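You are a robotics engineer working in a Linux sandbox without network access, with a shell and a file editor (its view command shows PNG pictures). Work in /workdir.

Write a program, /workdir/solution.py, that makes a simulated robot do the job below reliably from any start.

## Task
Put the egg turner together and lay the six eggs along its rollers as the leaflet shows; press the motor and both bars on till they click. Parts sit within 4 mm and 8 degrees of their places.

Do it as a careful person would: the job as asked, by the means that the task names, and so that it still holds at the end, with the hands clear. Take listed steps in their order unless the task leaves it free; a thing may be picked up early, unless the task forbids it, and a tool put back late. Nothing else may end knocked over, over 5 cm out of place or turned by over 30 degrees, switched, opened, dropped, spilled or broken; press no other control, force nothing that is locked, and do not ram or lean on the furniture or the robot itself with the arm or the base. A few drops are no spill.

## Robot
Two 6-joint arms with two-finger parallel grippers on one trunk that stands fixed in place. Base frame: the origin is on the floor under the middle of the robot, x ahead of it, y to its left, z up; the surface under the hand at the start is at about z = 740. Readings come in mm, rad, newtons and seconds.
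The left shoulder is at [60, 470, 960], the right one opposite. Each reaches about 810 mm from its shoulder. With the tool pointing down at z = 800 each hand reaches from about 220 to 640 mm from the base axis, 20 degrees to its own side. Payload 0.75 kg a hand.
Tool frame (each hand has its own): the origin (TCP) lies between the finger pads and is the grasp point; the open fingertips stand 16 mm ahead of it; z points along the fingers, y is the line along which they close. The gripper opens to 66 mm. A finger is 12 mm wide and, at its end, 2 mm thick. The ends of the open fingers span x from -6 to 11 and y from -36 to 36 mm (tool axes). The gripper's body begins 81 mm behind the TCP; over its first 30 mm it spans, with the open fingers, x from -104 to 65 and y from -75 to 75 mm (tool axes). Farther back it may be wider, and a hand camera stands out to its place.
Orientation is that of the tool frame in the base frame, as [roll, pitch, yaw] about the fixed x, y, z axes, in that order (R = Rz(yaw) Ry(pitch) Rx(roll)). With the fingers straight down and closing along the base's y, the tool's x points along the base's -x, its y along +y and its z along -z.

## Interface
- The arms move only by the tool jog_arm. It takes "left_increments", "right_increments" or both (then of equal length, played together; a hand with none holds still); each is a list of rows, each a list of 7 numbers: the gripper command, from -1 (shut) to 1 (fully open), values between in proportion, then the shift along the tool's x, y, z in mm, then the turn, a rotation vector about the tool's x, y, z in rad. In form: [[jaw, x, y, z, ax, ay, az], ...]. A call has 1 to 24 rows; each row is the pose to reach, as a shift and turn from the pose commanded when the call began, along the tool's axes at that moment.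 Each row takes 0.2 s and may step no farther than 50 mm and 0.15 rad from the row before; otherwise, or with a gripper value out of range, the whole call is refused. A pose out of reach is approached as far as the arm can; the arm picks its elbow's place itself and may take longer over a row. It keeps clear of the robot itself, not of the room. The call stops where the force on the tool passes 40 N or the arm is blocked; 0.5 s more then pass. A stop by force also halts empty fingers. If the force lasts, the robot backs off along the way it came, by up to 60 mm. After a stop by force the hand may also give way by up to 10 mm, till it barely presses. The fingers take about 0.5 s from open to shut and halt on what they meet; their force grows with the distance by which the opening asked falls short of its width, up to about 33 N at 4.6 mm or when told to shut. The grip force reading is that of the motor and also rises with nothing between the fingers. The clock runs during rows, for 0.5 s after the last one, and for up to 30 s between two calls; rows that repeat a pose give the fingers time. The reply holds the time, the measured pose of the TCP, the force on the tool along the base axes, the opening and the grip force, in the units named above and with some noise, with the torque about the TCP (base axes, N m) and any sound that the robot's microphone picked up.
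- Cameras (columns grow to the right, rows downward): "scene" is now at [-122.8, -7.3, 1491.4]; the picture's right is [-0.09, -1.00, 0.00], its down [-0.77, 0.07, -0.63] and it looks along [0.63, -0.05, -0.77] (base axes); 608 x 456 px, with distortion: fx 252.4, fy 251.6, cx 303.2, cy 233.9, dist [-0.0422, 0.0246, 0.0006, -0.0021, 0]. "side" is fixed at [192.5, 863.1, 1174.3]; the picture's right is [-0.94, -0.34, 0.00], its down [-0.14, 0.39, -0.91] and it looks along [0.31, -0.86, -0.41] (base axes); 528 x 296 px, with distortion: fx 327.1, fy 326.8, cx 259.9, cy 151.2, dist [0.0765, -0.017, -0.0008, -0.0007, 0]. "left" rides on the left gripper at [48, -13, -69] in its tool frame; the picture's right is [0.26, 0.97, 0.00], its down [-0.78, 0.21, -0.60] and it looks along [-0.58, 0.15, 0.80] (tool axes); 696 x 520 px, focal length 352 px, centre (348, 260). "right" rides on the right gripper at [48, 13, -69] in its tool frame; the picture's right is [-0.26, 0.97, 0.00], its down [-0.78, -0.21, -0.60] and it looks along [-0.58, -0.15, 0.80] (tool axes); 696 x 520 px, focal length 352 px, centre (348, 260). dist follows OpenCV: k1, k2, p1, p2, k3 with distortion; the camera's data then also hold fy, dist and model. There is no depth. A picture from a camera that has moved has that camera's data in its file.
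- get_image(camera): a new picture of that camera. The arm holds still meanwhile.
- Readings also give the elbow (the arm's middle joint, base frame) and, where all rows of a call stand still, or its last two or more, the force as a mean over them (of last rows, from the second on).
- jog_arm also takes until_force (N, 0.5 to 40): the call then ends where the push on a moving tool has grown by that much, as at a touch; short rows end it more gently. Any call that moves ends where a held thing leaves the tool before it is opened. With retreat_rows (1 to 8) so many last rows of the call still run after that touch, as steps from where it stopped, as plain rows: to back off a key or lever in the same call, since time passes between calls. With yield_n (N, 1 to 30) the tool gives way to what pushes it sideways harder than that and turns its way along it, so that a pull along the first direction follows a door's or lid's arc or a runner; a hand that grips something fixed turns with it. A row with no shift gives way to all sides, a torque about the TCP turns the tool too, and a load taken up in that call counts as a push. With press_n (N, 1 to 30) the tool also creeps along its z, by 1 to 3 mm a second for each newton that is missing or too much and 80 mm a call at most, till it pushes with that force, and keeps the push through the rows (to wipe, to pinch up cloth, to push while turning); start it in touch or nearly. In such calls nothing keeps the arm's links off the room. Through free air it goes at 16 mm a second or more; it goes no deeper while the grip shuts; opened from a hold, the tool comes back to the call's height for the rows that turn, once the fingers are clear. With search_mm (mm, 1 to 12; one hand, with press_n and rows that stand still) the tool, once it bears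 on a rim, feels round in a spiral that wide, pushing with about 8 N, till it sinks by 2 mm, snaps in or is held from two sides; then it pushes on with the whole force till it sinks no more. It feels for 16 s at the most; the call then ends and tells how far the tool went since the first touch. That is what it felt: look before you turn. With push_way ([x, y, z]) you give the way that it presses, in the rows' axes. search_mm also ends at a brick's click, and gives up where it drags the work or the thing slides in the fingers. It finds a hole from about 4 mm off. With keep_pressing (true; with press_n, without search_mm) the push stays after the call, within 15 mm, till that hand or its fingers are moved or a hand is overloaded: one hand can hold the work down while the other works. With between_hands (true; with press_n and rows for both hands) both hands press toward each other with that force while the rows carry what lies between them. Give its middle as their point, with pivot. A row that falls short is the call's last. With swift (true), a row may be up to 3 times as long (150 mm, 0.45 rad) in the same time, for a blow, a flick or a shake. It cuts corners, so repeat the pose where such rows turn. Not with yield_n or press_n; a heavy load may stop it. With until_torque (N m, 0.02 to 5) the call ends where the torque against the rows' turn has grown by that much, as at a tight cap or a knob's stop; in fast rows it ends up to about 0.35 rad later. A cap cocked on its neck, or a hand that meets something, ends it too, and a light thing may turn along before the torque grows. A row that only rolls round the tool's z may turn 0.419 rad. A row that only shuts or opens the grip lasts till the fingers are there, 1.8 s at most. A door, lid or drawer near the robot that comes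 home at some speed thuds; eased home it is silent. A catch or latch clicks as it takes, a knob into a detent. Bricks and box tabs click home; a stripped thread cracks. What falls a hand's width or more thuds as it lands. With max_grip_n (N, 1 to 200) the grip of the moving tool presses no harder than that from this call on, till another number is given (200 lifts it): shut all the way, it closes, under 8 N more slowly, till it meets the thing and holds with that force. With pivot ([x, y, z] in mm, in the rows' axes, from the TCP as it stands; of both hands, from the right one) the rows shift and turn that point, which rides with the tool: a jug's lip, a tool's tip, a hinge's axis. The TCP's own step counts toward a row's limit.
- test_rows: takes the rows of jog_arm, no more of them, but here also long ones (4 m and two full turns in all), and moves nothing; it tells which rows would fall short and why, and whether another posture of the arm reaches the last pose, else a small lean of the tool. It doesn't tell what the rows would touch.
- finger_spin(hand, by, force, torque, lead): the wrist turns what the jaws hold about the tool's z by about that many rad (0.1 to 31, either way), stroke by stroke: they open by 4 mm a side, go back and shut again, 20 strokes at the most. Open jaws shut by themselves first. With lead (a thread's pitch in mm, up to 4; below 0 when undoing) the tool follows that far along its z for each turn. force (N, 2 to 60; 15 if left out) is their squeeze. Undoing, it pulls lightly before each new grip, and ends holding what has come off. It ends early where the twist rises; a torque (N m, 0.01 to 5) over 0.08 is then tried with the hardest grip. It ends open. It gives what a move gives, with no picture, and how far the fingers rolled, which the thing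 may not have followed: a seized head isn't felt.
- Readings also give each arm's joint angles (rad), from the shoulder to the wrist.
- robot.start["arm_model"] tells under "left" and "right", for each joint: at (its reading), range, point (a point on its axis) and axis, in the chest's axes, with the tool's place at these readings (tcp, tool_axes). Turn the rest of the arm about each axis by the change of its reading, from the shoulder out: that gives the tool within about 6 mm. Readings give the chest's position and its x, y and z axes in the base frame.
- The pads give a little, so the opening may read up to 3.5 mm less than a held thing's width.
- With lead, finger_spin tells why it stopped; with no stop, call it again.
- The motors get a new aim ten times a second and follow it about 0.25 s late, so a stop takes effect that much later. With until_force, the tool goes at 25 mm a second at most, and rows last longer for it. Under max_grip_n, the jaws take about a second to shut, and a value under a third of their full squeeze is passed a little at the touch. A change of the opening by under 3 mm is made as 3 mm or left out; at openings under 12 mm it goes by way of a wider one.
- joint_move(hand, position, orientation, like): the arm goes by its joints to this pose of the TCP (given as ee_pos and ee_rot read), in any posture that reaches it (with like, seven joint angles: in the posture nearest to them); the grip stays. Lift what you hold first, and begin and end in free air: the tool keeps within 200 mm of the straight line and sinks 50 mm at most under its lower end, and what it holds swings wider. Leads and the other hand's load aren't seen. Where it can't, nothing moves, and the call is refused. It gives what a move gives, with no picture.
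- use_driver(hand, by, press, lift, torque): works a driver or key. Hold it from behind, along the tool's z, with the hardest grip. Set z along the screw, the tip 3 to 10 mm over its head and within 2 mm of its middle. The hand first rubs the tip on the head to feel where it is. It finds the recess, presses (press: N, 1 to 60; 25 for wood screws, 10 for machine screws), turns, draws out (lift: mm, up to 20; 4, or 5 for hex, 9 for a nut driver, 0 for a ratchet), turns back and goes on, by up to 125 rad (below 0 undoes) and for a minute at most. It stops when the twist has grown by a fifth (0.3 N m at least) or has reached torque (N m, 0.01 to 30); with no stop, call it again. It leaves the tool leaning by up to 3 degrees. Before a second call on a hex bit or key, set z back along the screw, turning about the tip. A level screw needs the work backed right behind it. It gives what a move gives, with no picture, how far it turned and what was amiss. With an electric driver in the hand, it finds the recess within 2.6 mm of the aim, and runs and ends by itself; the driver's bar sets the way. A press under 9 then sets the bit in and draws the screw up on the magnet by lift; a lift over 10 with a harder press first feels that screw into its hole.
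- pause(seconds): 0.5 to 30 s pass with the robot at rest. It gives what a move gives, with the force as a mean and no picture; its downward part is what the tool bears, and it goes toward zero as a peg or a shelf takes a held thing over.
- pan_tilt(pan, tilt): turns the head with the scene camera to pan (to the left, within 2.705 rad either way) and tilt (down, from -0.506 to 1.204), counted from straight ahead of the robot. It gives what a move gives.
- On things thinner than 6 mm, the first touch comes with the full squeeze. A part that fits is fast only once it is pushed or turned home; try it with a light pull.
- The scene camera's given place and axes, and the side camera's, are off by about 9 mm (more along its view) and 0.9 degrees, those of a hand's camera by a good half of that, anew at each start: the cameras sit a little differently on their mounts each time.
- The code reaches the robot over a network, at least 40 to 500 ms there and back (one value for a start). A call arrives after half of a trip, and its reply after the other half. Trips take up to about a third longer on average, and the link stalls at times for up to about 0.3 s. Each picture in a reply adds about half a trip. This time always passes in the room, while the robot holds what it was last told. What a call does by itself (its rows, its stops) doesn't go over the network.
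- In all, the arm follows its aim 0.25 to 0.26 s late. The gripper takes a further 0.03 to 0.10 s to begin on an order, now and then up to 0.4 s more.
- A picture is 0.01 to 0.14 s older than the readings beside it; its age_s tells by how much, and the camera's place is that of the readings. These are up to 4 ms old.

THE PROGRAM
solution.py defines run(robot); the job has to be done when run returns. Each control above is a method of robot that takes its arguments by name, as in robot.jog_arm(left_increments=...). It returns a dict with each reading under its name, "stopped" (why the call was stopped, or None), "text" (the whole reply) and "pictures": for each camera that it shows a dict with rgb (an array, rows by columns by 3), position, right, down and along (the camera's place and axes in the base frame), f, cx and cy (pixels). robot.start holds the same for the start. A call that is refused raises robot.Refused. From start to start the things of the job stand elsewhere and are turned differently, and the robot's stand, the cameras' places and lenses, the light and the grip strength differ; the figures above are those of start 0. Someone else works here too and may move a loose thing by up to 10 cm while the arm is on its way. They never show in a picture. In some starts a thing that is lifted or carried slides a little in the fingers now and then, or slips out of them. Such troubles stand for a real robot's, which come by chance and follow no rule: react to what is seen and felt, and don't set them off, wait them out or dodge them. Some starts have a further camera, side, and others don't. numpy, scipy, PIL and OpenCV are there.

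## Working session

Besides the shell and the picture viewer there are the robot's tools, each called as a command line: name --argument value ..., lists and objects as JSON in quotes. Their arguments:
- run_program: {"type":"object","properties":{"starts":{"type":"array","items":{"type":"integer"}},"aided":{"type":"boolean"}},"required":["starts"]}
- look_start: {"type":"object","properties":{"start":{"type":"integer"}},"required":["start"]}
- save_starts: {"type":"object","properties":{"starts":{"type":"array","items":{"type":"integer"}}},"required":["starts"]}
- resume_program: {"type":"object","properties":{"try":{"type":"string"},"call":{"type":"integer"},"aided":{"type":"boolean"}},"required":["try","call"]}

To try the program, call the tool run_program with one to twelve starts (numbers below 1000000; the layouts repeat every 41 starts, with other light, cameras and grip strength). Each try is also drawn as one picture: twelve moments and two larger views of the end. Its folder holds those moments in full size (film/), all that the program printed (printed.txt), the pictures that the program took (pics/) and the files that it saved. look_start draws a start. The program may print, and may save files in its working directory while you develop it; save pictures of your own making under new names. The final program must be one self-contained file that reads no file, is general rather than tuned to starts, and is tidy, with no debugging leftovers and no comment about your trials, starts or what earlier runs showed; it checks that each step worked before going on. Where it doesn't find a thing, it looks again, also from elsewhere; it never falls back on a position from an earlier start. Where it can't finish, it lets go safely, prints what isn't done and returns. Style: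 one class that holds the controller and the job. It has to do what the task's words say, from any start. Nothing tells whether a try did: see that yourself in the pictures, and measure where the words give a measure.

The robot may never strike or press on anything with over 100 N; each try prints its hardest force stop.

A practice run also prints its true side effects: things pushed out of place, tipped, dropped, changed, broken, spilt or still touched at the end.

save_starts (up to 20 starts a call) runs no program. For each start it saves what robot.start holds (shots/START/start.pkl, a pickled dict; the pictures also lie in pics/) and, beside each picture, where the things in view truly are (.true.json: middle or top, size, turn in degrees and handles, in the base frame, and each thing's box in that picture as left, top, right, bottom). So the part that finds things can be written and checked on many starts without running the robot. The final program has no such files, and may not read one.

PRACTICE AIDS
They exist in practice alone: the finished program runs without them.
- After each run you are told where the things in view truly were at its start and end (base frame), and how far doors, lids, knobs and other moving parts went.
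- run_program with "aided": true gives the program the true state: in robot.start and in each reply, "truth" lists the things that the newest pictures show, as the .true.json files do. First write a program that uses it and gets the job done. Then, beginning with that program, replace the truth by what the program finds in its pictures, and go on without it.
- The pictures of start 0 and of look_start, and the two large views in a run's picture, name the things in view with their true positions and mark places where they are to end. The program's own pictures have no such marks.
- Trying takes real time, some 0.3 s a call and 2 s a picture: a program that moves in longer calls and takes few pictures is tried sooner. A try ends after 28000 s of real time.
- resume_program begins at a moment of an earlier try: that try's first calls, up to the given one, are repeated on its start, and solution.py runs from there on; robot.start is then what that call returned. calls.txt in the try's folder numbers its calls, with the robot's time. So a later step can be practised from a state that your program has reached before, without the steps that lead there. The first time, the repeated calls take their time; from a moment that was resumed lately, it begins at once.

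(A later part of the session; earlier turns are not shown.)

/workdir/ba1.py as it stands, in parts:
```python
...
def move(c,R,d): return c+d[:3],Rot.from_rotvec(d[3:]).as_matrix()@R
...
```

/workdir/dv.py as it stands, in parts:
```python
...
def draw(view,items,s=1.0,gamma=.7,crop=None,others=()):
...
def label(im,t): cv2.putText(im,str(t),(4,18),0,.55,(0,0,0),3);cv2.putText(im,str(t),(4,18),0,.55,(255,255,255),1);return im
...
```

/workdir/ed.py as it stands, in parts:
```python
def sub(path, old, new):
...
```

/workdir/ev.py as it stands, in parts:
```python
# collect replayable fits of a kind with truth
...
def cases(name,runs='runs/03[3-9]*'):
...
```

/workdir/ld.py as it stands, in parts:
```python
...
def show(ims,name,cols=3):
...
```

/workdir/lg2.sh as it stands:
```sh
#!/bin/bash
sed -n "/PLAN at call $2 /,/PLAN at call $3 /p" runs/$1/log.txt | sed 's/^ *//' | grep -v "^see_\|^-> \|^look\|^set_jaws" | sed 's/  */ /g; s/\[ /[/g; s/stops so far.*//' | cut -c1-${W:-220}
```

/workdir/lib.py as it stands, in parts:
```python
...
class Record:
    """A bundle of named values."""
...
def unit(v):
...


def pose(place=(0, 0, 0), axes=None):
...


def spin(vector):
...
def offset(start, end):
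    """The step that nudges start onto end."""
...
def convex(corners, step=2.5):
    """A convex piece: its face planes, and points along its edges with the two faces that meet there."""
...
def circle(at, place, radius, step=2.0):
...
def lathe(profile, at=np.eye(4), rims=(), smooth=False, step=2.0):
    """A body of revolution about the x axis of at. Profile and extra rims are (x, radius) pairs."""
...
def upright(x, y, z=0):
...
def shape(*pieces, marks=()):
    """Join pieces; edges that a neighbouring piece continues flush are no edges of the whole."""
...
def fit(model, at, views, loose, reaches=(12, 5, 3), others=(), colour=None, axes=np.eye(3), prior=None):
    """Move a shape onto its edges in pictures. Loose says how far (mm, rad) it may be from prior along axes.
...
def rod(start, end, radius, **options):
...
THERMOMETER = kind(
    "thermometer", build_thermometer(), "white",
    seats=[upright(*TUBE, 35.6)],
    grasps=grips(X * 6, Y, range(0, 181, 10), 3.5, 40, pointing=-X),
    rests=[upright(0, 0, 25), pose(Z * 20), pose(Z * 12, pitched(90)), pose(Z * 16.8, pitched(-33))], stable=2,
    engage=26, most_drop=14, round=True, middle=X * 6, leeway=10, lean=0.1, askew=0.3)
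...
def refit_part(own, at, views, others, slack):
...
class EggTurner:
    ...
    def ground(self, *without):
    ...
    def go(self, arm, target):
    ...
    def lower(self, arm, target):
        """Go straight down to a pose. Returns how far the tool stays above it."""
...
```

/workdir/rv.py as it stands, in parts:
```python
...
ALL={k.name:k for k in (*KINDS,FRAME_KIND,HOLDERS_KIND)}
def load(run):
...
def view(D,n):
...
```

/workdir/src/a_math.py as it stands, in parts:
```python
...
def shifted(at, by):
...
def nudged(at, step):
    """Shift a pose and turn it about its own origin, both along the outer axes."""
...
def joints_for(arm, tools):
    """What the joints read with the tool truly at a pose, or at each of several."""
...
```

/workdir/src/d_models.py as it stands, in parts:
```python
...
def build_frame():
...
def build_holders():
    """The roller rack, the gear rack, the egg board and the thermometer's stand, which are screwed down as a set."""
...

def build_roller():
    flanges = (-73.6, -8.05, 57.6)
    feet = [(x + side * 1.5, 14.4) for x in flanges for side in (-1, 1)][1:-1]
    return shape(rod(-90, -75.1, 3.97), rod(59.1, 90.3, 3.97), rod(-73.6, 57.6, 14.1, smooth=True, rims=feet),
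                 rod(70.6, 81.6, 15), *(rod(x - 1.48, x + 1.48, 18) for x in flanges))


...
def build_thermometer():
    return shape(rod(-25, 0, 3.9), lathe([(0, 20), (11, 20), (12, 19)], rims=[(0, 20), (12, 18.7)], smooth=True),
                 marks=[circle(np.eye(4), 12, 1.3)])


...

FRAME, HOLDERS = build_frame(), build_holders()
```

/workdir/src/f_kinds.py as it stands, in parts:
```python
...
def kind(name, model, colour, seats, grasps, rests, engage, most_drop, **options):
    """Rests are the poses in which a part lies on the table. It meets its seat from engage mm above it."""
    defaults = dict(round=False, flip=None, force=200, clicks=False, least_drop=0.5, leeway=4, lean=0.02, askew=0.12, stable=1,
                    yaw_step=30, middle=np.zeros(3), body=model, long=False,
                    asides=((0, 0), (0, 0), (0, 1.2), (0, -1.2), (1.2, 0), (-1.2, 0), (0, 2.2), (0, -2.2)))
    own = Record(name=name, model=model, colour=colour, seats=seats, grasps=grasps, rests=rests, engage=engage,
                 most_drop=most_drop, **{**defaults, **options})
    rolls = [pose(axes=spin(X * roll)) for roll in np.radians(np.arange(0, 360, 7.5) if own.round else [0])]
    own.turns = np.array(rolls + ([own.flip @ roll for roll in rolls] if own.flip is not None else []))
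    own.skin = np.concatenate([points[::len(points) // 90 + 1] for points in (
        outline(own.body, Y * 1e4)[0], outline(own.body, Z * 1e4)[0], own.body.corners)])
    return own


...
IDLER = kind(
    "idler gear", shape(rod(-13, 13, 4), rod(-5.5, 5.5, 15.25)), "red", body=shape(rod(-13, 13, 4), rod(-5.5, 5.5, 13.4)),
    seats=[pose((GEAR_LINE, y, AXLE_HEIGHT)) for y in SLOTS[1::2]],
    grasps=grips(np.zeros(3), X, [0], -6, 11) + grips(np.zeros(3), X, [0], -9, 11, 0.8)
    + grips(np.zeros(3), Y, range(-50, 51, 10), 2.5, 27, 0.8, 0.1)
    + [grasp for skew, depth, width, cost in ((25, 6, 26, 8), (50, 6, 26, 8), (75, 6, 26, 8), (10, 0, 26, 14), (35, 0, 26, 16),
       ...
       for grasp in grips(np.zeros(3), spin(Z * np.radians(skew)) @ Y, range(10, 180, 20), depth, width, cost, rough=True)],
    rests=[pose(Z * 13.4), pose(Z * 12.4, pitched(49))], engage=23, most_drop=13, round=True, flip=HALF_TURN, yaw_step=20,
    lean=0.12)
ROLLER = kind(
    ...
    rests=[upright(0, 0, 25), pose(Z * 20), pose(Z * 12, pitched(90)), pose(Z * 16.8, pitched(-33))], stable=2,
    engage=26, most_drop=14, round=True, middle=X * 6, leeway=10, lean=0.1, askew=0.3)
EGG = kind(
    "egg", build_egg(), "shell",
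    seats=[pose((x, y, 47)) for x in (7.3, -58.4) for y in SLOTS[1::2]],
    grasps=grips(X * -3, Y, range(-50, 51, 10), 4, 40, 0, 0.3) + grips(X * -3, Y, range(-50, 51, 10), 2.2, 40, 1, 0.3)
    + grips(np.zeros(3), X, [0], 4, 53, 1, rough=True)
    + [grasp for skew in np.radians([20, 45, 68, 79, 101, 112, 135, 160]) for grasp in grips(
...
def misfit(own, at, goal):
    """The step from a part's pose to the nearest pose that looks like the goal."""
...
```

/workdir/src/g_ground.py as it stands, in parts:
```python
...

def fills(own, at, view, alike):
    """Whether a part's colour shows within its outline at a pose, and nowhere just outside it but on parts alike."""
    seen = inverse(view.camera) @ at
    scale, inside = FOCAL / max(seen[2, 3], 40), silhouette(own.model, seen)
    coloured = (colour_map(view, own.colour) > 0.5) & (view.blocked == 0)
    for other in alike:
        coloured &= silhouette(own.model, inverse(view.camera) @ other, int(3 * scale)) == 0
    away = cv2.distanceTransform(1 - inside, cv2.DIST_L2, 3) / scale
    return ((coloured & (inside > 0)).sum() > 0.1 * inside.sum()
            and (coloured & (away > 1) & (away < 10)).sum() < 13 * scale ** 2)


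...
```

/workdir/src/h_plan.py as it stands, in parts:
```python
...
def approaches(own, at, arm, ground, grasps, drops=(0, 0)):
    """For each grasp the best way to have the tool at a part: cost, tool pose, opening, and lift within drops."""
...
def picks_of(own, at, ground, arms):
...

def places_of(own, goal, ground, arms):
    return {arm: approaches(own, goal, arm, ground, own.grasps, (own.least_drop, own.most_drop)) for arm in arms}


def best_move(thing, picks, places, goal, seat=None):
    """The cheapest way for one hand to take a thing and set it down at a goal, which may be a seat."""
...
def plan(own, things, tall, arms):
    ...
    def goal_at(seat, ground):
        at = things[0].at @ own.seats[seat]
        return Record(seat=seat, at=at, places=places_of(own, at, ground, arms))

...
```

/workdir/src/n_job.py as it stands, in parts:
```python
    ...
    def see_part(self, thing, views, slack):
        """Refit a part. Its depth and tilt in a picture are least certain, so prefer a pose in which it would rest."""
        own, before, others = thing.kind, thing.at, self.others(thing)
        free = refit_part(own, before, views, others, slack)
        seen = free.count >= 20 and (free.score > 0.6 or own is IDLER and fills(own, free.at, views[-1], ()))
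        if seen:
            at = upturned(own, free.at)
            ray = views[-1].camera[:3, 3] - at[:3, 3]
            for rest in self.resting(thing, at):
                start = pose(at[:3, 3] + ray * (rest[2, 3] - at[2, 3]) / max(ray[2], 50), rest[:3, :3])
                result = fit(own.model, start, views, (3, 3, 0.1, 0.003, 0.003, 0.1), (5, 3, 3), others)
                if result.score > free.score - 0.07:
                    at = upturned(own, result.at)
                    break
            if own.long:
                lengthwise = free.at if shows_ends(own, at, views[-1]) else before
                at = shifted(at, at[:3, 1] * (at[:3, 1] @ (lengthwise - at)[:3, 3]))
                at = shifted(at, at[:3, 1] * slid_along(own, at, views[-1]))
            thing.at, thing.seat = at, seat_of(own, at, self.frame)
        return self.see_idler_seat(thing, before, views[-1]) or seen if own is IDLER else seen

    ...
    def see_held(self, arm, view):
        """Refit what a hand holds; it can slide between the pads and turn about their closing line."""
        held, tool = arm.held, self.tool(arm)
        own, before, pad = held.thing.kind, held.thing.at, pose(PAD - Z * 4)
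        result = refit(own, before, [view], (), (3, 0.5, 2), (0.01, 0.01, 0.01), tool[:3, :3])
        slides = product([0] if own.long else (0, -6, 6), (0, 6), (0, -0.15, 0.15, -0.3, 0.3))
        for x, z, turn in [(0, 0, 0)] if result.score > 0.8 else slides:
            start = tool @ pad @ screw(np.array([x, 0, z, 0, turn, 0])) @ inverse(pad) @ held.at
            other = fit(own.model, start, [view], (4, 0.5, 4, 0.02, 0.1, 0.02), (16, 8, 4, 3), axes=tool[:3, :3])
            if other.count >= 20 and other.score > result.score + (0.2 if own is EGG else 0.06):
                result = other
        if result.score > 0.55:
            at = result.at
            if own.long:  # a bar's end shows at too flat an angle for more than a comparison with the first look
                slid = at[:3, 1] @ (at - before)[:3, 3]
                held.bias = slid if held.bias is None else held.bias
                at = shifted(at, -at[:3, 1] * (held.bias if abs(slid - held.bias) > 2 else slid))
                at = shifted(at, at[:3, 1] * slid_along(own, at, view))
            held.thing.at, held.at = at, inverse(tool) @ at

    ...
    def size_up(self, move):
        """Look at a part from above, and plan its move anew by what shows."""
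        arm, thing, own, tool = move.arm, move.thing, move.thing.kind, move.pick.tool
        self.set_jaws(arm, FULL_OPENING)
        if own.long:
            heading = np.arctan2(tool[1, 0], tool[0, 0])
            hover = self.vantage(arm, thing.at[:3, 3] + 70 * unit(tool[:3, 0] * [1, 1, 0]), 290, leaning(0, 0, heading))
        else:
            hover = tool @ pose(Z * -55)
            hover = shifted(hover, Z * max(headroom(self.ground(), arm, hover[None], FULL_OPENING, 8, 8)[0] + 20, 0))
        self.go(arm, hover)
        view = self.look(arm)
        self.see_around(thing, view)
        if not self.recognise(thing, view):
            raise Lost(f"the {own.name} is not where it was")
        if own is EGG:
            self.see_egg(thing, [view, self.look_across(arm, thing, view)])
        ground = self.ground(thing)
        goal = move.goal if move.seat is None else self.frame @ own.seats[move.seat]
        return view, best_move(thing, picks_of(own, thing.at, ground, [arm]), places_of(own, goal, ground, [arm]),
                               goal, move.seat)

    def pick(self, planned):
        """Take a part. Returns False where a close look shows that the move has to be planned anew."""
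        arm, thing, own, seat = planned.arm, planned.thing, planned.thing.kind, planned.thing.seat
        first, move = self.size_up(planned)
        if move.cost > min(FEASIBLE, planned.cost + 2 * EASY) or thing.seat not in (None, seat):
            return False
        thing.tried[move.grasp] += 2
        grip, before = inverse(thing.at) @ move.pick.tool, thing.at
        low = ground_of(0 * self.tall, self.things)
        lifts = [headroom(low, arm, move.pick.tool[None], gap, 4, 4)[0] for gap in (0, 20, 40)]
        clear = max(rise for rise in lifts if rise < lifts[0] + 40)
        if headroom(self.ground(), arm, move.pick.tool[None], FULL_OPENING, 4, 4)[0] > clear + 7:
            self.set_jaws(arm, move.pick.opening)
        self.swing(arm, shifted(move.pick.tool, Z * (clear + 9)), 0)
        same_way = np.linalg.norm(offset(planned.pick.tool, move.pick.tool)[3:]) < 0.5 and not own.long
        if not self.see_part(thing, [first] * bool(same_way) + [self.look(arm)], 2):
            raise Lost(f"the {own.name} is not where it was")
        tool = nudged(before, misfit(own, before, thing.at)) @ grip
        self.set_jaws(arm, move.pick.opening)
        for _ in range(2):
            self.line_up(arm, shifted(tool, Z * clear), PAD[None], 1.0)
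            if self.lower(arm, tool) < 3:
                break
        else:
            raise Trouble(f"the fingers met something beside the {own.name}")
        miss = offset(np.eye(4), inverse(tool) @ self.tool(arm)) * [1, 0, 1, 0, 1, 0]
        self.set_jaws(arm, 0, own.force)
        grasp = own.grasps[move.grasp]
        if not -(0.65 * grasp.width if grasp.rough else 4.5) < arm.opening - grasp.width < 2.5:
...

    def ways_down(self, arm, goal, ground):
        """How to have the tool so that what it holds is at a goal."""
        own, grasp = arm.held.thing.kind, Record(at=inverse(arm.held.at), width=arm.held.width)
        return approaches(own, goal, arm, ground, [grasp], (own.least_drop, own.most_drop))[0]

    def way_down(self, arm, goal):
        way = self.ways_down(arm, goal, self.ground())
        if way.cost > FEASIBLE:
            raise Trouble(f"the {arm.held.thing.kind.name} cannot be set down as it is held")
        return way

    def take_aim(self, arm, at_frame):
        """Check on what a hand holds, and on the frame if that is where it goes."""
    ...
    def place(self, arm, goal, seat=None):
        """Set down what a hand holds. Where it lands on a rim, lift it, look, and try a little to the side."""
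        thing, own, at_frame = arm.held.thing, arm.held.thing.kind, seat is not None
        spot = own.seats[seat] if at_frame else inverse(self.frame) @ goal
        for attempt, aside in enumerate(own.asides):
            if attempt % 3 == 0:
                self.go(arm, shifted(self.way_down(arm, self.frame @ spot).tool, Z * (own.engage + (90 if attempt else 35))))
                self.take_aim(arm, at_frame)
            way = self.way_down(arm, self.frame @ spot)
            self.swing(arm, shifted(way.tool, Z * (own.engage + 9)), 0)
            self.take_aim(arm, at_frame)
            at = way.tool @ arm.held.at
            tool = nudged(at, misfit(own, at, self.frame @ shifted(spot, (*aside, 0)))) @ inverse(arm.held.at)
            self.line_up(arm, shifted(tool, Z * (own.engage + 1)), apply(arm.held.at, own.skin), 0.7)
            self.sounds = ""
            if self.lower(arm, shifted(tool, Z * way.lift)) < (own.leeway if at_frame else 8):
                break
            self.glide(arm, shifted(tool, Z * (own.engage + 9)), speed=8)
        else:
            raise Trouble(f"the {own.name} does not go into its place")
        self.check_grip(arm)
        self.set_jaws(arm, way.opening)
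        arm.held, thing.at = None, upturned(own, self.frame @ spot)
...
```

```bash
cd /workdir; cat > t11.py <<'E'
from rv import *
import lib
C=pickle.load(open('v/th.pkl','rb'))
def mk(rims,prof=[(0,20),(11,20),(12,19)],hub=12):
    return shape(rod(-25,0,3.9),lathe(prof,rims=rims,smooth=True),marks=[circle(np.eye(4),hub,1.3)])
M={'old':THERMOMETER.model,'B':mk([(0,20),(11,20),(12,18.4)]),'B2':mk([(0,20),(11,20),(12,18.4),(12,19)]),'B3':mk([(1,20),(11,20),(12,18.4)],[(0,19),(1,20),(11,20),(12,19)])}
rng=np.random.default_rng(0)
res={k:[] for k in M}
for run,k,start,args,t,vs,others in C:
    v=Record(rgb=vs[0][0],camera=vs[0][1],blocked=vs[0][2],table=vs[0][3]);others=[(ALL[n].model,p) for n,p in others]
    z=t['centre'][2]+7.2
    ray=v.camera[:3,3]-start[:3,3]
    if abs(start[2,0])<.9: continue
    at=upright(*(start[:3,3]+ray*(z-start[2,3])/ray[2]))
    off=np.degrees(np.arccos(unit(ray)[2]))
    for n,m in M.items():
        THERMOMETER.model=m
        r=refit_part(THERMOMETER,at,[v],others,4)
        s=fit(m,at,[v],(3,3,.1,.003,.003,.1),(8,5,3,3),others)
        res[n].append((off,np.degrees(np.arccos(r.at[2,0])),r.at[2,3]-z,r.score,s.score,r.count))
for n,r in res.items():
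    r=np.array(r);r=r[r[:,5]>20]
    for lo,hi in ((0,15),(15,30),(30,70)):
        q=r[(r[:,0]>=lo)&(r[:,0]<hi)]
        print(n,lo,len(q),'tilt',np.percentile(q[:,1],[50,90,100]),'dz',np.percentile(q[:,2],[0,10,50,90,100]),'free',np.percentile(q[:,3],[0,10,50]),'snap',np.percentile(q[:,4],[0,10,50]),'diff',np.percentile(q[:,3]-q[:,4],[50,90,100]))
E
python t11.py
```

```text
old 0 65 tilt [2.59 6.16 7.8 ] dz [-4.55 -3.26 -1.89  1.46  8.17] free [0.81 0.9  0.96] snap [0.33 0.66 0.87] diff [0.07 0.32 0.66]
old 15 53 tilt [1.95 3.   3.46] dz [-1.89 -1.55 -0.77  1.46  2.23] free [0.84 0.91 0.95] snap [0.2  0.66 0.91] diff [0.03 0.27 0.79]
old 30 43 tilt [1.57 2.23 3.21] dz [-2.45 -1.9  -0.79  0.43  0.73] free [0.88 0.91 0.95] snap [0.82 0.86 0.93] diff [0.02 0.06 0.15]
B 0 65 tilt [3.33 5.56 8.47] dz [-2.57 -0.47  0.22  1.63  3.45] free [0.59 0.75 0.88] snap [0.29 0.61 0.85] diff [0.03 0.16 0.65]
B 15 53 tilt [0.91 2.01 3.1 ] dz [-1.64 -1.   -0.38  1.08  2.32] free [0.67 0.75 0.86] snap [0.53 0.71 0.83] diff [0.03 0.08 0.22]
B 30 43 tilt [0.58 1.46 1.67] dz [-1.62 -1.05 -0.34  0.27  0.71] free [0.83 0.85 0.89] snap [0.63 0.78 0.88] diff [0.01 0.08 0.24]
B2 0 65 tilt [4.21 6.91 8.3 ] dz [-4.15 -1.54 -0.52  1.07  1.92] free [0.64 0.68 0.75] snap [0.34 0.61 0.72] diff [0.05 0.11 0.48]
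B2 15 53 tilt [1.15 1.88 3.11] dz [-2.33 -1.4  -0.73  0.93  1.49] free [0.69 0.73 0.83] snap [0.63 0.67 0.8 ] diff [0.02 0.08 0.15]
B2 30 43 tilt [0.99 1.36 2.18] dz [-2.02 -1.42 -0.71 -0.05  0.8 ] free [0.75 0.81 0.84] snap [0.67 0.78 0.83] diff [0.01 0.05 0.14]
B3 0 65 tilt [3.14 5.84 8.74] dz [-2.57 -0.44  0.27  1.63  3.82] free [0.6  0.75 0.88] snap [0.28 0.6  0.84] diff [0.03 0.17 0.67]
B3 15 53 tilt [1.09 2.13 3.18] dz [-1.4  -0.85  0.14  1.33  2.5 ] free [0.69 0.75 0.87] snap [0.6  0.71 0.83] diff [0.03 0.09 0.15]
B3 30 43 tilt [0.8  1.17 1.92] dz [-3.99 -0.67  0.05  1.23  1.96] free [0.65 0.85 0.89] snap [0.52 0.78 0.87] diff [0.02 0.09 0.39]
```

```bash
cd /workdir; sed -i "s/^M={.*/M={'B':mk([(0,20),(11,20),(12,18.4)]),'Bh':mk([(0,20),(11,20),(12,18.4)],hub=12.6),'C':mk([(0,20),(10.5,20),(12,18.4)],[(0,20),(10.5,20),(12,19)]),'D':mk([(0,20),(11.5,20),(12,18.4)],[(0,20),(11.5,20),(12,19)])}/; s/(3,3,.1,.003,.003,.1),(8,5,3,3)/(3,3,.4,.003,.003,.1),(8,5,3,3)/" t11.py; python t11.py
```

```text
B 0 65 tilt [3.33 5.56 8.47] dz [-2.57 -0.47  0.22  1.63  3.45] free [0.59 0.75 0.88] snap [0.31 0.63 0.85] diff [0.03 0.13 0.63]
B 15 53 tilt [0.91 2.01 3.1 ] dz [-1.64 -1.   -0.38  1.08  2.32] free [0.67 0.75 0.86] snap [0.54 0.71 0.84] diff [0.03 0.09 0.15]
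B 30 43 tilt [0.58 1.46 1.67] dz [-1.62 -1.05 -0.34  0.27  0.71] free [0.83 0.85 0.89] snap [0.66 0.82 0.88] diff [0.01 0.05 0.19]
Bh 0 65 tilt [2.93 5.46 7.55] dz [-2.58 -0.54  0.18  1.51  2.9 ] free [0.53 0.74 0.87] snap [0.31 0.64 0.85] diff [0.03 0.1  0.62]
Bh 15 53 tilt [0.81 1.82 3.13] dz [-2.01 -1.22 -0.51  0.97  2.25] free [0.67 0.76 0.86] snap [0.56 0.71 0.84] diff [0.02 0.07 0.16]
Bh 30 43 tilt [0.57 1.37 1.79] dz [-2.03 -1.31 -0.49  0.05  0.83] free [0.83 0.85 0.89] snap [0.65 0.82 0.88] diff [0.01 0.05 0.22]
C 0 65 tilt [3.27 6.04 8.05] dz [-3.08 -0.45  0.4   1.68  3.16] free [0.6  0.76 0.88] snap [0.32 0.63 0.85] diff [0.04 0.13 0.65]
C 15 53 tilt [1.01 1.79 2.54] dz [-1.92 -0.88 -0.29  1.4   2.31] free [0.76 0.81 0.89] snap [0.52 0.7  0.86] diff [0.02 0.1  0.32]
C 30 43 tilt [0.62 1.15 1.45] dz [-1.57 -1.11 -0.25  0.38  0.96] free [0.76 0.86 0.91] snap [0.81 0.84 0.9 ] diff [0.01 0.04 0.09]
D 0 65 tilt [3.09 5.79 8.43] dz [-3.22 -0.82  0.    1.21  3.84] free [0.51 0.74 0.87] snap [0.3  0.62 0.84] diff [0.03 0.1  0.62]
D 15 53 tilt [1.02 2.37 2.77] dz [-2.46 -1.37 -0.49  0.89  2.99] free [0.62 0.73 0.82] snap [0.61 0.71 0.8 ] diff [0.02 0.06 0.23]
D 30 43 tilt [0.96 1.86 2.13] dz [-2.02 -1.25 -0.47  0.4   1.09] free [0.73 0.78 0.85] snap [0.67 0.73 0.83] diff [0.02 0.05 0.1 ]
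```

```bash
cd /workdir; cat > t10.py <<'E'
from ev import *
C=[c for c in cases('idler gear') if np.linalg.norm(c.views[-1].camera[:3,3]-c.f['at'][:3,3])<230 and c.f['count']>20]
print(len(C),sum(c.held for c in C))
C=C[::2]
pickle.dump([(c.run,c.k,c.f['start'],c.f['at'],c.f['args'],c.held,c.t,[(cv2.imencode('.png',v.rgb)[1],v.camera,cv2.imencode('.png',v.blocked)[1],v.table) for v in c.views[-1:]],c.f['others']) for c in C],open('v/id.pkl','wb'))
E
python t10.py; ls -la v/id.pkl
cat > t12.py <<'E'
from rv import *
import lib
C=pickle.load(open('v/id.pkl','rb'))
def gear(root=12.4,tip=15.25,wb=1.3,wt=.45,t=5.5,l=13,r=4,n=20,ch=.7):
    tooth=np.array([(x,s*w,z) for x in (-t,t) for s in (-1,1) for w,z in ((wb,root-.3),(wt,tip))])
    return shape(lathe([(-l,r-ch),(-l+ch,r),(l-ch,r),(l,r-ch)]),rod(-t,t,root,smooth=True),*[convex(tooth@spin(X*2*np.pi*k/n).T) for k in range(n)])
def getv(vs): return Record(rgb=cv2.imdecode(vs[0][0],1),camera=vs[0][1],blocked=cv2.imdecode(vs[0][2],0),table=vs[0][3])
def tfit(m,at,v,others,loose=(3,3,3,.15,.15,.15),n=4,reaches=(6,4,3,3)):
    return max((fit(m,at@pose(axes=spin(X*np.pi/10*k/n)),[v],loose,reaches,others) for k in range(n)),key=lambda r:r.sharp)
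if __name__=='__main__':
    m=gear();ims=[]
    for run,k,start,at,args,held,t,vs,others in C[3::len(C)//12][:12]:
        v=getv(vs);others=[(ALL[n].model,p) for n,p in others];t0=time.time()
        r=tfit(m,at,v,others);s=np.linalg.norm(v.camera[:3,3]-at[:3,3])/30
        print(run,k,held,'%.2f %.2f %d'%(r.score,r.sharp,r.count),offset(at,r.at)[:3],r.at[:3,0],t['tilt'],'%.2fs'%(time.time()-t0))
        ims.append(label(draw(v,[(m,r.at)],min(s,3.5),.7,400,others),'%.2f'%r.score))
    show(ims,'a',4)
E
python t12.py
```

```text
624 244
-rw-r--r-- 1 agent agent 153475298 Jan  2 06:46 v/id.pkl
033_start10 9 False 0.88 0.59 219 [ 0.02 -0.1   1.51] [ 1.   -0.   -0.02] 11 0.06s
033_start3 29 False 0.89 0.55 218 [-0.63  0.05  0.5 ] [ 1.   -0.   -0.02] 79 0.06s
033_start4 10 True 0.75 0.39 154 [-0.17  0.45 -0.79] [ 1.   -0.01  0.01] 37 0.05s
034_start0 8 False 0.73 0.41 241 [-0.66  0.37  2.24] [0.72 0.7  0.01] 11 0.06s
034_start14 3 True 0.72 0.46 139 [-0.17  1.83  0.65] [-1.   -0.01 -0.01] 45 0.05s
034_start2 20 False 0.86 0.49 222 [-0.7  -0.24  1.74] [ 1.   -0.01  0.03] 11 0.06s
035_start11 1 False 0.54 0.28 245 [-0.2   0.56  1.01] [-0.71 -0.33 -0.63] 0 0.06s
035_start15 6 False 0.73 0.45 241 [ 0.05 -0.32  1.36] [ 1.    0.09 -0.01] 0 0.06s
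035_start6 13 True 0.84 0.46 151 [0.03 0.71 0.17] [-1. -0.  0.] 65 0.05s
036_start16 4 True 0.80 0.48 128 [0.05 0.28 0.18] [ 1.   -0.01 -0.01] 38 0.05s
036_start18 6 False 0.83 0.47 53 [-0.37  0.65  0.84] [1.   0.03 0.01] 34 0.04s
036_start23 3 True 0.81 0.50 150 [-0.16 -0.02  0.26] [-1.   -0.02  0.02] 53 0.05s
```

View /workdir/v/a.png

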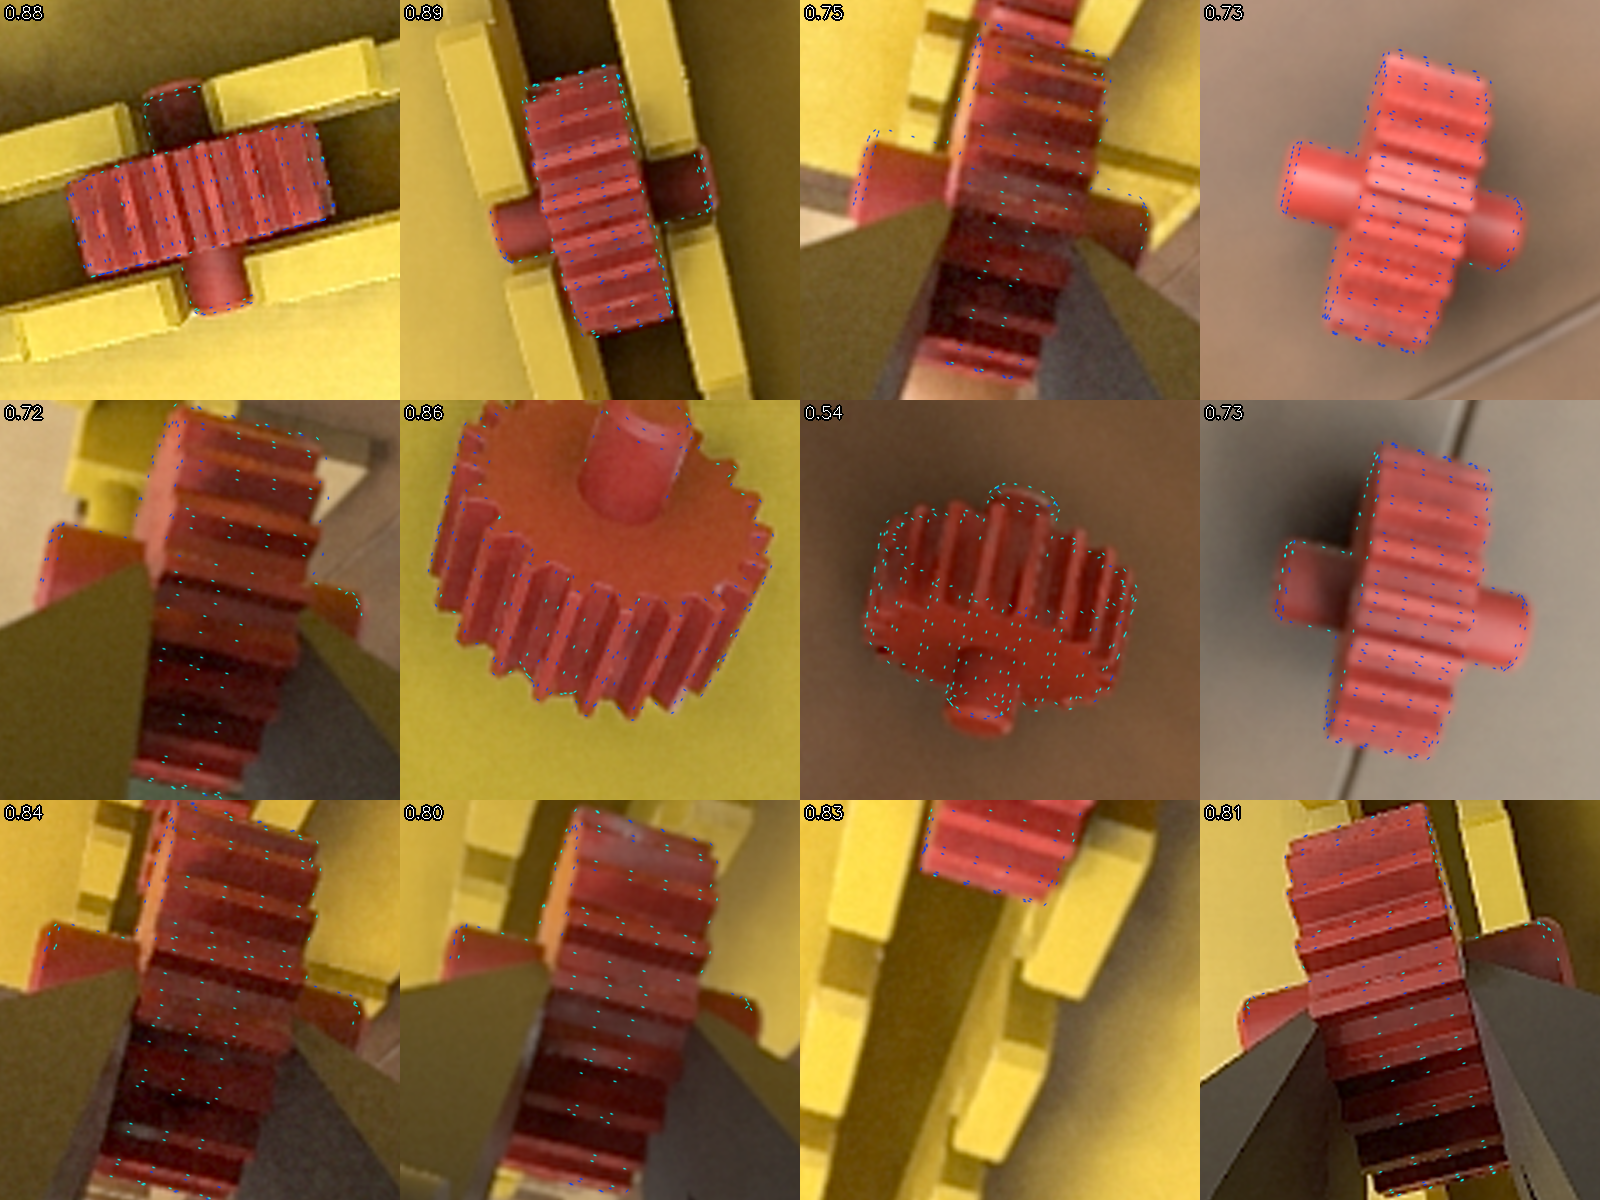

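```bash
cd /workdir; cat > t13.py <<'E'
from t12 import *
M={'t':gear(),'t2':gear(tip=15.4,root=12.3),'t3':gear(tip=15.1,root=12.6,wb=1.35,wt=.4)}
R={k:[] for k in ['old',*M]};info=[]
for run,k,start,at,args,held,t,vs,others in C:
    v=getv(vs);others=[(ALL[n].model,p) for n,p in others]
    h=t['foot_top_z'][1]-t['foot_top_z'][0]
    level=abs(at[2,0])<.3
    if not level: continue
    face=abs(unit(v.camera[:3,3]-at[:3,3])@at[:3,0])
    info.append((held,face,t['centre'][2],run,k))
    R['old'].append((at[2,3]-t['centre'][2],np.degrees(np.arcsin(at[2,0])),0,0))
    for n,m in M.items():
        r=tfit(m,at,v,others);R[n].append((r.at[2,3]-t['centre'][2],np.degrees(np.arcsin(r.at[2,0])),r.score,r.sharp))
held=np.array([i[0] for i in info]);face=np.array([i[1] for i in info])>.45
for n,r in R.items():
    r=np.array(r)
    for hh in (0,1):
        for ff in (0,1):
            q=r[(held==hh)&(face==ff)]
            print(n,'held',hh,'face',ff,len(q),'dz',np.percentile(q[:,0],[0,10,50,90,100]),'tilt',np.percentile(abs(q[:,1]),[50,90,100]),'s',np.percentile(q[:,2],[0,10,50]),np.median(q[:,3]).round(2))
E
python t13.py
```

```text
old held 0 face 0 156 dz [-2.92 -1.11  0.46  2.36  3.91] tilt [0.81 1.82 4.49] s [0. 0. 0.] 0.0
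old held 0 face 1 19 dz [-2.82 -2.31 -0.47  0.52  0.69] tilt [ 5.59  7.8  12.03] s [0. 0. 0.] 0.0
old held 1 face 0 106 dz [-2.59 -1.51 -0.41  0.47  1.62] tilt [0.17 0.45 0.74] s [0. 0. 0.] 0.0
old held 1 face 1 17 dz [-4.82 -1.39 -0.24  0.64  2.1 ] tilt [0.1  0.22 0.44] s [0. 0. 0.] 0.0
t held 0 face 0 156 dz [-1.61 -0.29  1.31  3.54  6.89] tilt [0.64 1.95 3.82] s [0.65 0.73 0.81] 0.48
t held 0 face 1 19 dz [-0.97 -0.69  0.58  1.47  2.12] tilt [ 1.72  3.52 14.96] s [0.64 0.76 0.85] 0.5
t held 1 face 0 106 dz [-1.99 -1.27  0.07  1.98  4.81] tilt [0.51 1.74 3.77] s [0.63 0.69 0.76] 0.45
t held 1 face 1 17 dz [-0.16  0.08  0.41  1.12  2.14] tilt [1.4  3.53 5.37] s [0.74 0.76 0.82] 0.5
t2 held 0 face 0 156 dz [-2.13 -1.13  0.54  3.48  7.17] tilt [0.69 1.98 3.9 ] s [0.61 0.71 0.79] 0.46
t2 held 0 face 1 19 dz [-2.35 -1.67 -0.09  0.88  1.46] tilt [ 1.75  4.31 11.62] s [0.61 0.74 0.81] 0.46
t2 held 1 face 0 106 dz [-3.08 -1.94 -0.61  1.63  4.13] tilt [0.43 1.93 3.17] s [0.62 0.68 0.74] 0.44
t2 held 1 face 1 17 dz [-0.64 -0.35  0.06  0.83  1.82] tilt [1.43 3.62 5.38] s [0.72 0.73 0.8 ] 0.49
t3 held 0 face 0 156 dz [-1.13  0.47  2.15  4.3   6.74] tilt [0.66 1.89 3.67] s [0.65 0.73 0.82] 0.49
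t3 held 0 face 1 19 dz [-0.6  -0.13  1.16  2.33  2.86] tilt [ 1.65  2.83 14.12] s [0.65 0.78 0.86] 0.49
t3 held 1 face 0 106 dz [-1.32 -0.54  0.8   2.41  4.89] tilt [0.44 1.84 3.43] s [0.62 0.67 0.75] 0.43
t3 held 1 face 1 17 dz [0.14 0.49 0.81 1.61 2.51] tilt [1.35 3.45 5.48] s [0.8  0.8  0.84] 0.52
```

```bash
cd /workdir; grep -n "PLAN\|STEP" runs/036_start18/log.txt | sed -n 5,14p | cut -c1-170;  ./lg2.sh 036_start18 251 320 | head -48 | grep -v "^miss\|^travel" | cut -c1-200
```

```text
757:PLAN at call 251 roller move(right roller[449.2 101.7 768.1] [ 450.4 -116.7  768. ] g8 c3.0 pick2.1 o47 place0.2 l0.5) seat1 0.7s
804:!! STEP Lost the roller slipped out of the fingers 
954:PLAN at call 320 roller move(right roller[446.9 122.5 781.3] [ 450.4 -172.6  768. ] g8 c3.9 pick3.1 o52 place0.2 l0.5) seat0 0.7s
1001:!! STEP Lost the roller slipped out of the fingers 
1146:PLAN at call 386 roller move(right roller[445.7 148.2 768.5] [ 450.4 -172.6  768. ] g8 c7.3 pick6.5 o52 place0.2 l0.5) seat0 0.7s
1253:PLAN at call 415 roller move(left roller[446.1 195.9 771.7] [ 450.4 -116.2  768. ] g8 c3.9 pick0.2 o40 place3.1 l0.5) seat1 0.6s
1367:PLAN at call 447 roller move(left roller[447.4 243.6 768. ] [450.7 -60.6 768. ] g8 c2.1 pick0.3 o40 place1.1 l0.5) seat2 0.5s
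1417:!! STEP Lost the roller slipped out of the fingers 
1567:PLAN at call 513 roller move(left roller[445.5 244.2 768.6] [450.9 -60.5 768. ] g8 c2.1 pick0.3 o40 place1.1 l0.5) seat2 0.5s
1674:PLAN at call 544 roller move(left roller[633.  320.9 759.1] [451.2  -5.2 768. ] g2 c1.8 pick0.7 o44 place0.7 l0.5) seat3 0.4s
PLAN at call 251 roller move(right roller[449.2 101.7 768.1] [450.4 -116.7 768. ] g8 c3.0 pick2.1 o47 place0.2 l0.5) seat1 0.7s
pick move(right roller[449.2 101.7 768.1] [450.4 -116.7 768. ] g8 c3.0 pick2.1 o47 place0.2 l0.5) seat1 (t=653)
#252 jog_arm r 1 F [-2.6 -1.8 0.2] w 65.5 0.0 
#253 jog_arm r 13 F [-4.8 -4.5 0.7] w 65.5 0.0 
#254 jog_arm r 13 F [-3.8 -6.2 2.1] w 65.5 0.1 
glide right <[394.2 78.3 825.9] t26> (t=663)
#255 jog_arm r 9 F [-0.2 -0.6 1.9] w 65.5 0.1 
recognise roller[449.2 101.7 768.1] V66 (t=665)
refit F32 roller V66 s0.87 n263 [-3.8 -1.4 2.2] [-0. -0.2 0. ]
refit F33 roller V66 s0.87 n263 [-3.8 -1.4 2.2] [-0. -0.2 0. ]
SEEN True roller[445.3 100.3 770.3] x [1.0, -0.01, 0.01] seat None TRUE [443, 102, 768] yaw -90 tilt 8
#257 jog_arm r 6 F [-4.8 -8.8 0.5] w 65.5 0.1 
refit F34 roller V67 s0.86 n544 [0.1 0.2 -0.2] [0. 0.2 0.2]
SEEN True roller[445.3 101.2 768.6] x [1.0, -0.0, -0.01] seat None TRUE [443, 102, 768] yaw -90 tilt 8
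#259 jog_arm r 1 F [-0.1 -0.2 1.1] w 47.5 0.1 
line_up right <[405.1 97.6 802.3] t26> [[3.5 0. 16. ]] 1.00 (t=670)
glide right <[405.1 97.6 806.8] t26> 
#260 jog_arm r 5 F [-3.7 -5.3 0.7] w 47.5 0.0 
glide right <[405.1 97.6 805.3] t26> 
#261 jog_arm r 3 F [0.3 2.2 1. ] w 47.5 0.0 
lower right <[405.1 97.6 777.8] t26> (t=673)
glide right <[405.1 97.6 777.8] t26> 
#262 jog_arm r 9 F [-4.4 -8.1 2.3] w 47.5 0.2 
#263 jog_arm r 1 F [-2. -2.9 1. ] w 26.5 30.1 
glide right <[405.8 97.6 816.5] t26> (t=677)
#264 jog_arm r 10 F [-0.7 -0.9 0.4] w 0.0 23.8 stopped in row 10 (right hand): the held thing left the tool; the commanded pose is now the measured one 
!! the roller slipped out of the fingers
!! the roller slipped out of the fingers
!! STEP Lost the roller slipped out of the fingers 
glide right <[406.5 98.5 865. ] t27> (t=680)
#265 jog_arm r 10 F [1.7 2.8 -2.2] w 0.0 23.8 
survey (t=682)
inspect (t=682)
#266 jog_arm l 1 F [-0.3 -0. -0.3] w 65.9 0.1 
take_command right 
#267 joint_move r 0 F [2.1 3.7 -1.3] w 0.0 23.6 
#268 jog_arm r 19 F [5.3 5. -0.6] w 0.0 23.6 
#269 jog_arm r 19 F [5. 1.2 -0.1] w 0.0 23.4 
```

```bash
cd /workdir; grep -B7 "left the tool" runs/036_start18/log.txt | sed 's/^ *//; s/  */ /g; s/\[ /[/g' | cut -c1-170 | tail -18; grep -c "left the tool" runs/03*/log.txt | grep -v ":0"; grep -h "SEEN.*roller" runs/036_start18/log.txt | sed 's/^ *//; s/  */ /g; s/\[ /[/g' | head -24 | cut -c1-130
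```

```text
--
glide right <[405.8 117.9 790.6] t33> 
#331 jog_arm r 10 F [-3.1 -4.8 1.9] w 51.7 0.1 
miss [-0.4 -2.7 -3.6] [-10.7 4.8 0.6]
-> -3.63
set_jaws right 0 200 (t=856)
#332 jog_arm r 1 F [-1.8 -2.2 1.7] w 26.5 30.0 
glide right <[405.7 115.9 826.3] t33> (t=858)
#333 jog_arm r 10 F [-2.1 -4.3 -0.6] w 0.0 23.7 stopped in row 7 (right hand): the held thing left the tool; the commanded pose is now the measured one 
--
glide left <[407.4 243.4 778.1] t14> 
#459 jog_arm l 8 F [0.1 -0.3 1.9] w 39.4 0.1 
miss [-1.9 -1.1 -1.8] [2.8 0.9 -4.3]
-> -1.83
set_jaws left 0 200 (t=1164)
#460 jog_arm l 1 F [1.5 0.5 3.5] w 26.5 29.6 
glide left <[405.6 242.9 815. ] t14> (t=1165)
#461 jog_arm l 10 F [0.8 -0.3 0.8] w 0.0 23.6 stopped in row 9 (left hand): the held thing left the tool; the commanded pose is now the measured one 
runs/033_start39/log.txt:1
runs/033_start4/log.txt:2
runs/035_start6/log.txt:1
runs/036_start18/log.txt:3
SEEN True roller[449.2 101.7 768.1] x [1.0, -0.01, 0.0] seat None TRUE [443, 102, 768] yaw -90 tilt 8
SEEN True roller[445.3 100.3 770.3] x [1.0, -0.01, 0.01] seat None TRUE [443, 102, 768] yaw -90 tilt 8
SEEN True roller[445.3 101.2 768.6] x [1.0, -0.0, -0.01] seat None TRUE [443, 102, 768] yaw -90 tilt 8
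SEEN True roller[445.9 124.4 780.7] x [1.0, 0.02, 0.0] seat None TRUE [443, 125, 780] yaw 91 tilt 146
SEEN True roller[446. 123.3 782.4] x [1.0, 0.01, 0.01] seat None TRUE [443, 125, 780] yaw 91 tilt 146
SEEN True roller[446.1 195.9 771.7] x [1.0, -0.02, 0.01] seat None TRUE [443, 198, 768] yaw -90 tilt 8
SEEN True roller[445.3 149. 770.9] x [1.0, -0.01, 0.01] seat None TRUE [442, 151, 768] yaw -90 tilt 56
SEEN True roller[445.2 148.6 771.2] x [1.0, -0.01, 0.01] seat None TRUE [442, 151, 768] yaw -90 tilt 56
SEEN True roller[450.4 -172.4 768. ] x [1.0, -0.01, -0.0] seat 0 TRUE [449, -170, 768] yaw -90 tilt 34
SEEN True roller[447.4 243.6 768. ] x [1.0, -0.0, 0.0] seat None TRUE [443, 247, 768] yaw -90 tilt 8
SEEN True roller[447.5 193.9 768.1] x [1.0, -0.01, -0.0] seat None TRUE [443, 198, 768] yaw -90 tilt 8
SEEN True roller[447.4 194.1 768.2] x [1.0, -0.01, -0.01] seat None TRUE [443, 198, 768] yaw -90 tilt 8
SEEN True roller[449.1 -118.1 768.1] x [1.0, -0.0, -0.0] seat 1 TRUE [447, -114, 768] yaw -90 tilt 11
SEEN True roller[448. 243.1 769.1] x [1.0, -0.01, -0.0] seat None TRUE [443, 247, 768] yaw -90 tilt 8
SEEN True roller[447.6 243.3 768.2] x [1.0, -0.0, -0.0] seat None TRUE [443, 247, 768] yaw -90 tilt 8
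SEEN True roller[451.1 -174.5 768. ] x [1.0, -0.01, 0.0] seat 0 TRUE [449, -170, 768] yaw -90 tilt 34
SEEN True roller[449.3 -118.1 768. ] x [1.0, -0.01, 0.0] seat 1 TRUE [447, -114, 768] yaw -90 tilt 11
SEEN True roller[446.5 242.7 768.1] x [1.0, -0.0, -0.0] seat None TRUE [442, 247, 768] yaw -90 tilt 11
SEEN True roller[446.4 243. 768.2] x [1.0, -0.0, -0.01] seat None TRUE [442, 247, 768] yaw -90 tilt 11
SEEN True roller[450.1 -61.6 768.1] x [1.0, -0.01, -0.0] seat 2 TRUE [447, -58, 768] yaw -90 tilt 27
SEEN True roller[632.3 320.7 758. ] x [0.06, -1.0, 0.0] seat None TRUE [629, 324, 758] yaw -177 tilt 0
SEEN True roller[632.2 320.8 758. ] x [0.06, -1.0, 0.0] seat None TRUE [629, 324, 758] yaw -177 tilt 0
SEEN True roller[450.7 -5.4 768.1] x [1.0, -0.01, -0.0] seat 3 TRUE [448, -2, 768] yaw -90 tilt 11
SEEN True roller[451.5 -174.6 768. ] x [1.0, -0.01, 0.0] seat 0 TRUE [449, -170, 768] yaw -90 tilt 34
```

```bash
cd /workdir; cat > e1.py <<'E'
from ed import *
sub('src/d_models.py','''lathe([(0, 20), (11, 20), (12, 19)], rims=[(0, 20), (12, 18.7)], smooth=True),
                 marks''','''lathe([(0, 20), (10.5, 20), (12, 19)], rims=[(0, 20), (10.5, 20), (12, 18.4)], smooth=True),
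                 marks''')
sub('src/d_models.py','''def build_roller():''','''def build_toothed_gear():
    tooth = np.array([(x, side * y, z) for x in (-5.5, 5.5) for side in (-1, 1) for y, z in ((1.35, 12.2), (0.42, 15.2))])
    return shape(lathe([(-13, 3.3), (-12.3, 4), (12.3, 4), (13, 3.3)]), rod(-5.5, 5.5, 12.5, smooth=True),
                 *(convex(tooth @ spin(X * turn).T) for turn in np.radians(range(0, 360, 18))))


def build_roller():''')
sub('src/d_models.py','FRAME, HOLDERS = build_frame(), build_holders()','FRAME, HOLDERS, TOOTHED_GEAR = build_frame(), build_holders(), build_toothed_gear()')
sub('src/g_ground.py','''def fills(''','''def by_teeth(at, view):
    """Where a gear shows its face, its teeth tell its pose better than a smooth outline does."""
    if abs(unit(view.camera[:3, 3] - at[:3, 3]) @ at[:3, 0]) < 0.45:
        return at
    best = max((fit(TOOTHED_GEAR, at @ pose(axes=spin(X * turn)), [view], (3, 3, 3, 0.15, 0.15, 0.15), (6, 4, 3, 3))
                for turn in np.radians([-6.75, -2.25, 2.25, 6.75])), key=lambda result: result.sharp)
    return best.at if best.score > 0.7 else at


def fills(''')
sub('src/f_kinds.py','''lean=0.02, askew=0.12, stable=1,
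                    yaw_step=30,''','''lean=0.02, askew=0.12, stable=1,
                    noise=0.07, yaw_step=30,''')
sub('src/f_kinds.py','''yaw_step=20,
    lean=0.12)''','''yaw_step=20,
    lean=0.12, noise=0.2)''')
sub('src/f_kinds.py','leeway=10, lean=0.1, askew=0.3)','leeway=10, lean=0.1, askew=0.3, noise=0.2)')
sub('src/n_job.py','''(3, 3, 0.1, 0.003, 0.003, 0.1), (5, 3, 3), others)
                if result.score > free.score - 0.07:''','''(3, 3, 0.3, 0.003, 0.003, 0.1), (5, 3, 3), others)
                if result.score > free.score - own.noise:''')
sub('src/n_job.py','(0.2 if own is EGG else 0.06)','(0.2 if own is EGG else own.noise)')
sub('src/n_job.py','''        if result.score > 0.55:
            at = result.at
''','''        if result.score > 0.55 or own is IDLER:
            at = by_teeth(result.at, view) if own is IDLER else result.at
''')
# drops
sub('src/h_plan.py','''def places_of(own, goal, ground, arms):
    return {arm: approaches(own, goal, arm, ground, own.grasps, (own.least_drop, own.most_drop)) for arm in arms}''',
'''def drops_of(own, seat):
    """From how high a part may be let go: a seat guides it, a free spot does not."""
    return own.least_drop, 2 if seat is None else own.most_drop


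def places_of(own, goal, ground, arms, seat=None):
    return {arm: approaches(own, goal, arm, ground, own.grasps, drops_of(own, seat)) for arm in arms}''')
sub('src/h_plan.py','places=places_of(own, at, ground, arms))','places=places_of(own, at, ground, arms, seat))')
sub('src/n_job.py','''        return view, best_move(thing, picks_of(own, thing.at, ground, [arm]), places_of(own, goal, ground, [arm]),
                               goal, move.seat)''','''        places = places_of(own, goal, ground, [arm], move.seat)
        return view, best_move(thing, picks_of(own, thing.at, ground, [arm]), places, goal, move.seat)''')
sub('src/n_job.py','''    def ways_down(self, arm, goal, ground):''','''    def ways_down(self, arm, goal, ground, seat=None):''')
sub('src/n_job.py','[grasp], (own.least_drop, own.most_drop))[0]','[grasp], drops_of(own, seat))[0]')
sub('src/n_job.py','''    def way_down(self, arm, goal):
        way = self.ways_down(arm, goal, self.ground())''','''    def way_down(self, arm, goal, seat):
        way = self.ways_down(arm, goal, self.ground(), seat)''')
sub('src/n_job.py','''                self.go(arm, shifted(self.way_down(arm, self.frame @ spot).tool, Z * (own.engage + (90 if attempt else 35))))
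                self.take_aim(arm, at_frame)
            way = self.way_down(arm, self.frame @ spot)''','''                way = self.way_down(arm, self.frame @ spot, seat)
                self.go(arm, shifted(way.tool, Z * (own.engage + (90 if attempt else 35))))
                self.take_aim(arm, at_frame)
            way = self.way_down(arm, self.frame @ spot, seat)''')
sub('src/n_job.py','''            if self.lower(arm, shifted(tool, Z * way.lift)) < (own.leeway if at_frame else 8):''',
'''            leeway = min(own.leeway, own.engage - 6 - way.lift) if at_frame else 8
            if self.lower(arm, shifted(tool, Z * way.lift)) < leeway:''')
sub('src/n_job.py','''        thing.tried[move.grasp] += 2
''','''        thing.tried[move.grasp] = 2 * thing.tried[move.grasp] + 2
''')
sub('src/n_job.py','''        tool = nudged(before, misfit(own, before, thing.at)) @ grip
''','''        tool = nudged(before, misfit(own, before, thing.at)) @ grip
        if np.isnan(joints_for(arm, np.array([tool, shifted(tool, Z * (clear + 10))]))).any():
            return False
''')
E
python e1.py && python build.py dev && cat src/a_math.py | sed -n '/^def joints_for/,$p'
```

```text
def joints_for(arm, tools):
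    """What the joints read with the tool truly at a pose, or at each of several."""
    return backward(arm.hand, pose(-arm.base) @ tools) - arm.zero


def strain(arm, tools):
    """How awkward tool poses are for an arm; infinite where it cannot work."""
    q = joints_for(arm, tools)
    room = np.minimum(q - WORK_LOWEST, WORK_HIGHEST - q)
    with np.errstate(invalid="ignore"):
        cost = (np.maximum(1 - room / [0.3, 0.14, 0.3, 0.5, 0.35, 0.5], 0) ** 2 * [1, 3, 1, 1, 1.5, 1]).sum(-1)
        return np.where((room > 0).all(-1), cost + 0.1 * q[..., 3] ** 2, np.inf)


def wobble(arm, tools):
    """Strain for fine work: a nearly straight elbow also magnifies the scatter of the arm's aim."""
    bend = joints_for(arm, tools)[..., 2] - np.arctan2(UPPER_ARM[0], UPPER_ARM[2])
    return strain(arm, tools) + np.nan_to_num(0.3 / np.tan(np.clip(bend, 0.2, np.pi / 2)) ** 2)


SOFTNESS = np.array([0.8, 4, 4, 1.2, 5, 2.3]) / 1000  # a joint's friction is all there after so long a move


def lag(hand, joints, sense):
    """How far the joints rest beyond their command, by sag and by friction against the sense of their last motion."""
    reach = np.linalg.norm(forward(hand, joints)[:2, 3] - SHOULDER[hand][:2])
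    band = np.array([2.8, 1 + 0.035 * reach, 7, 3.2, 3.7, 4.7])
    sag = np.array([0, max(3, 0.025 * reach - 7.5) + band[1], 5.5 * np.sin(joints[1] + joints[2]), 0, 1.3, 0])
    return (sag - band * sense) / 1000
```

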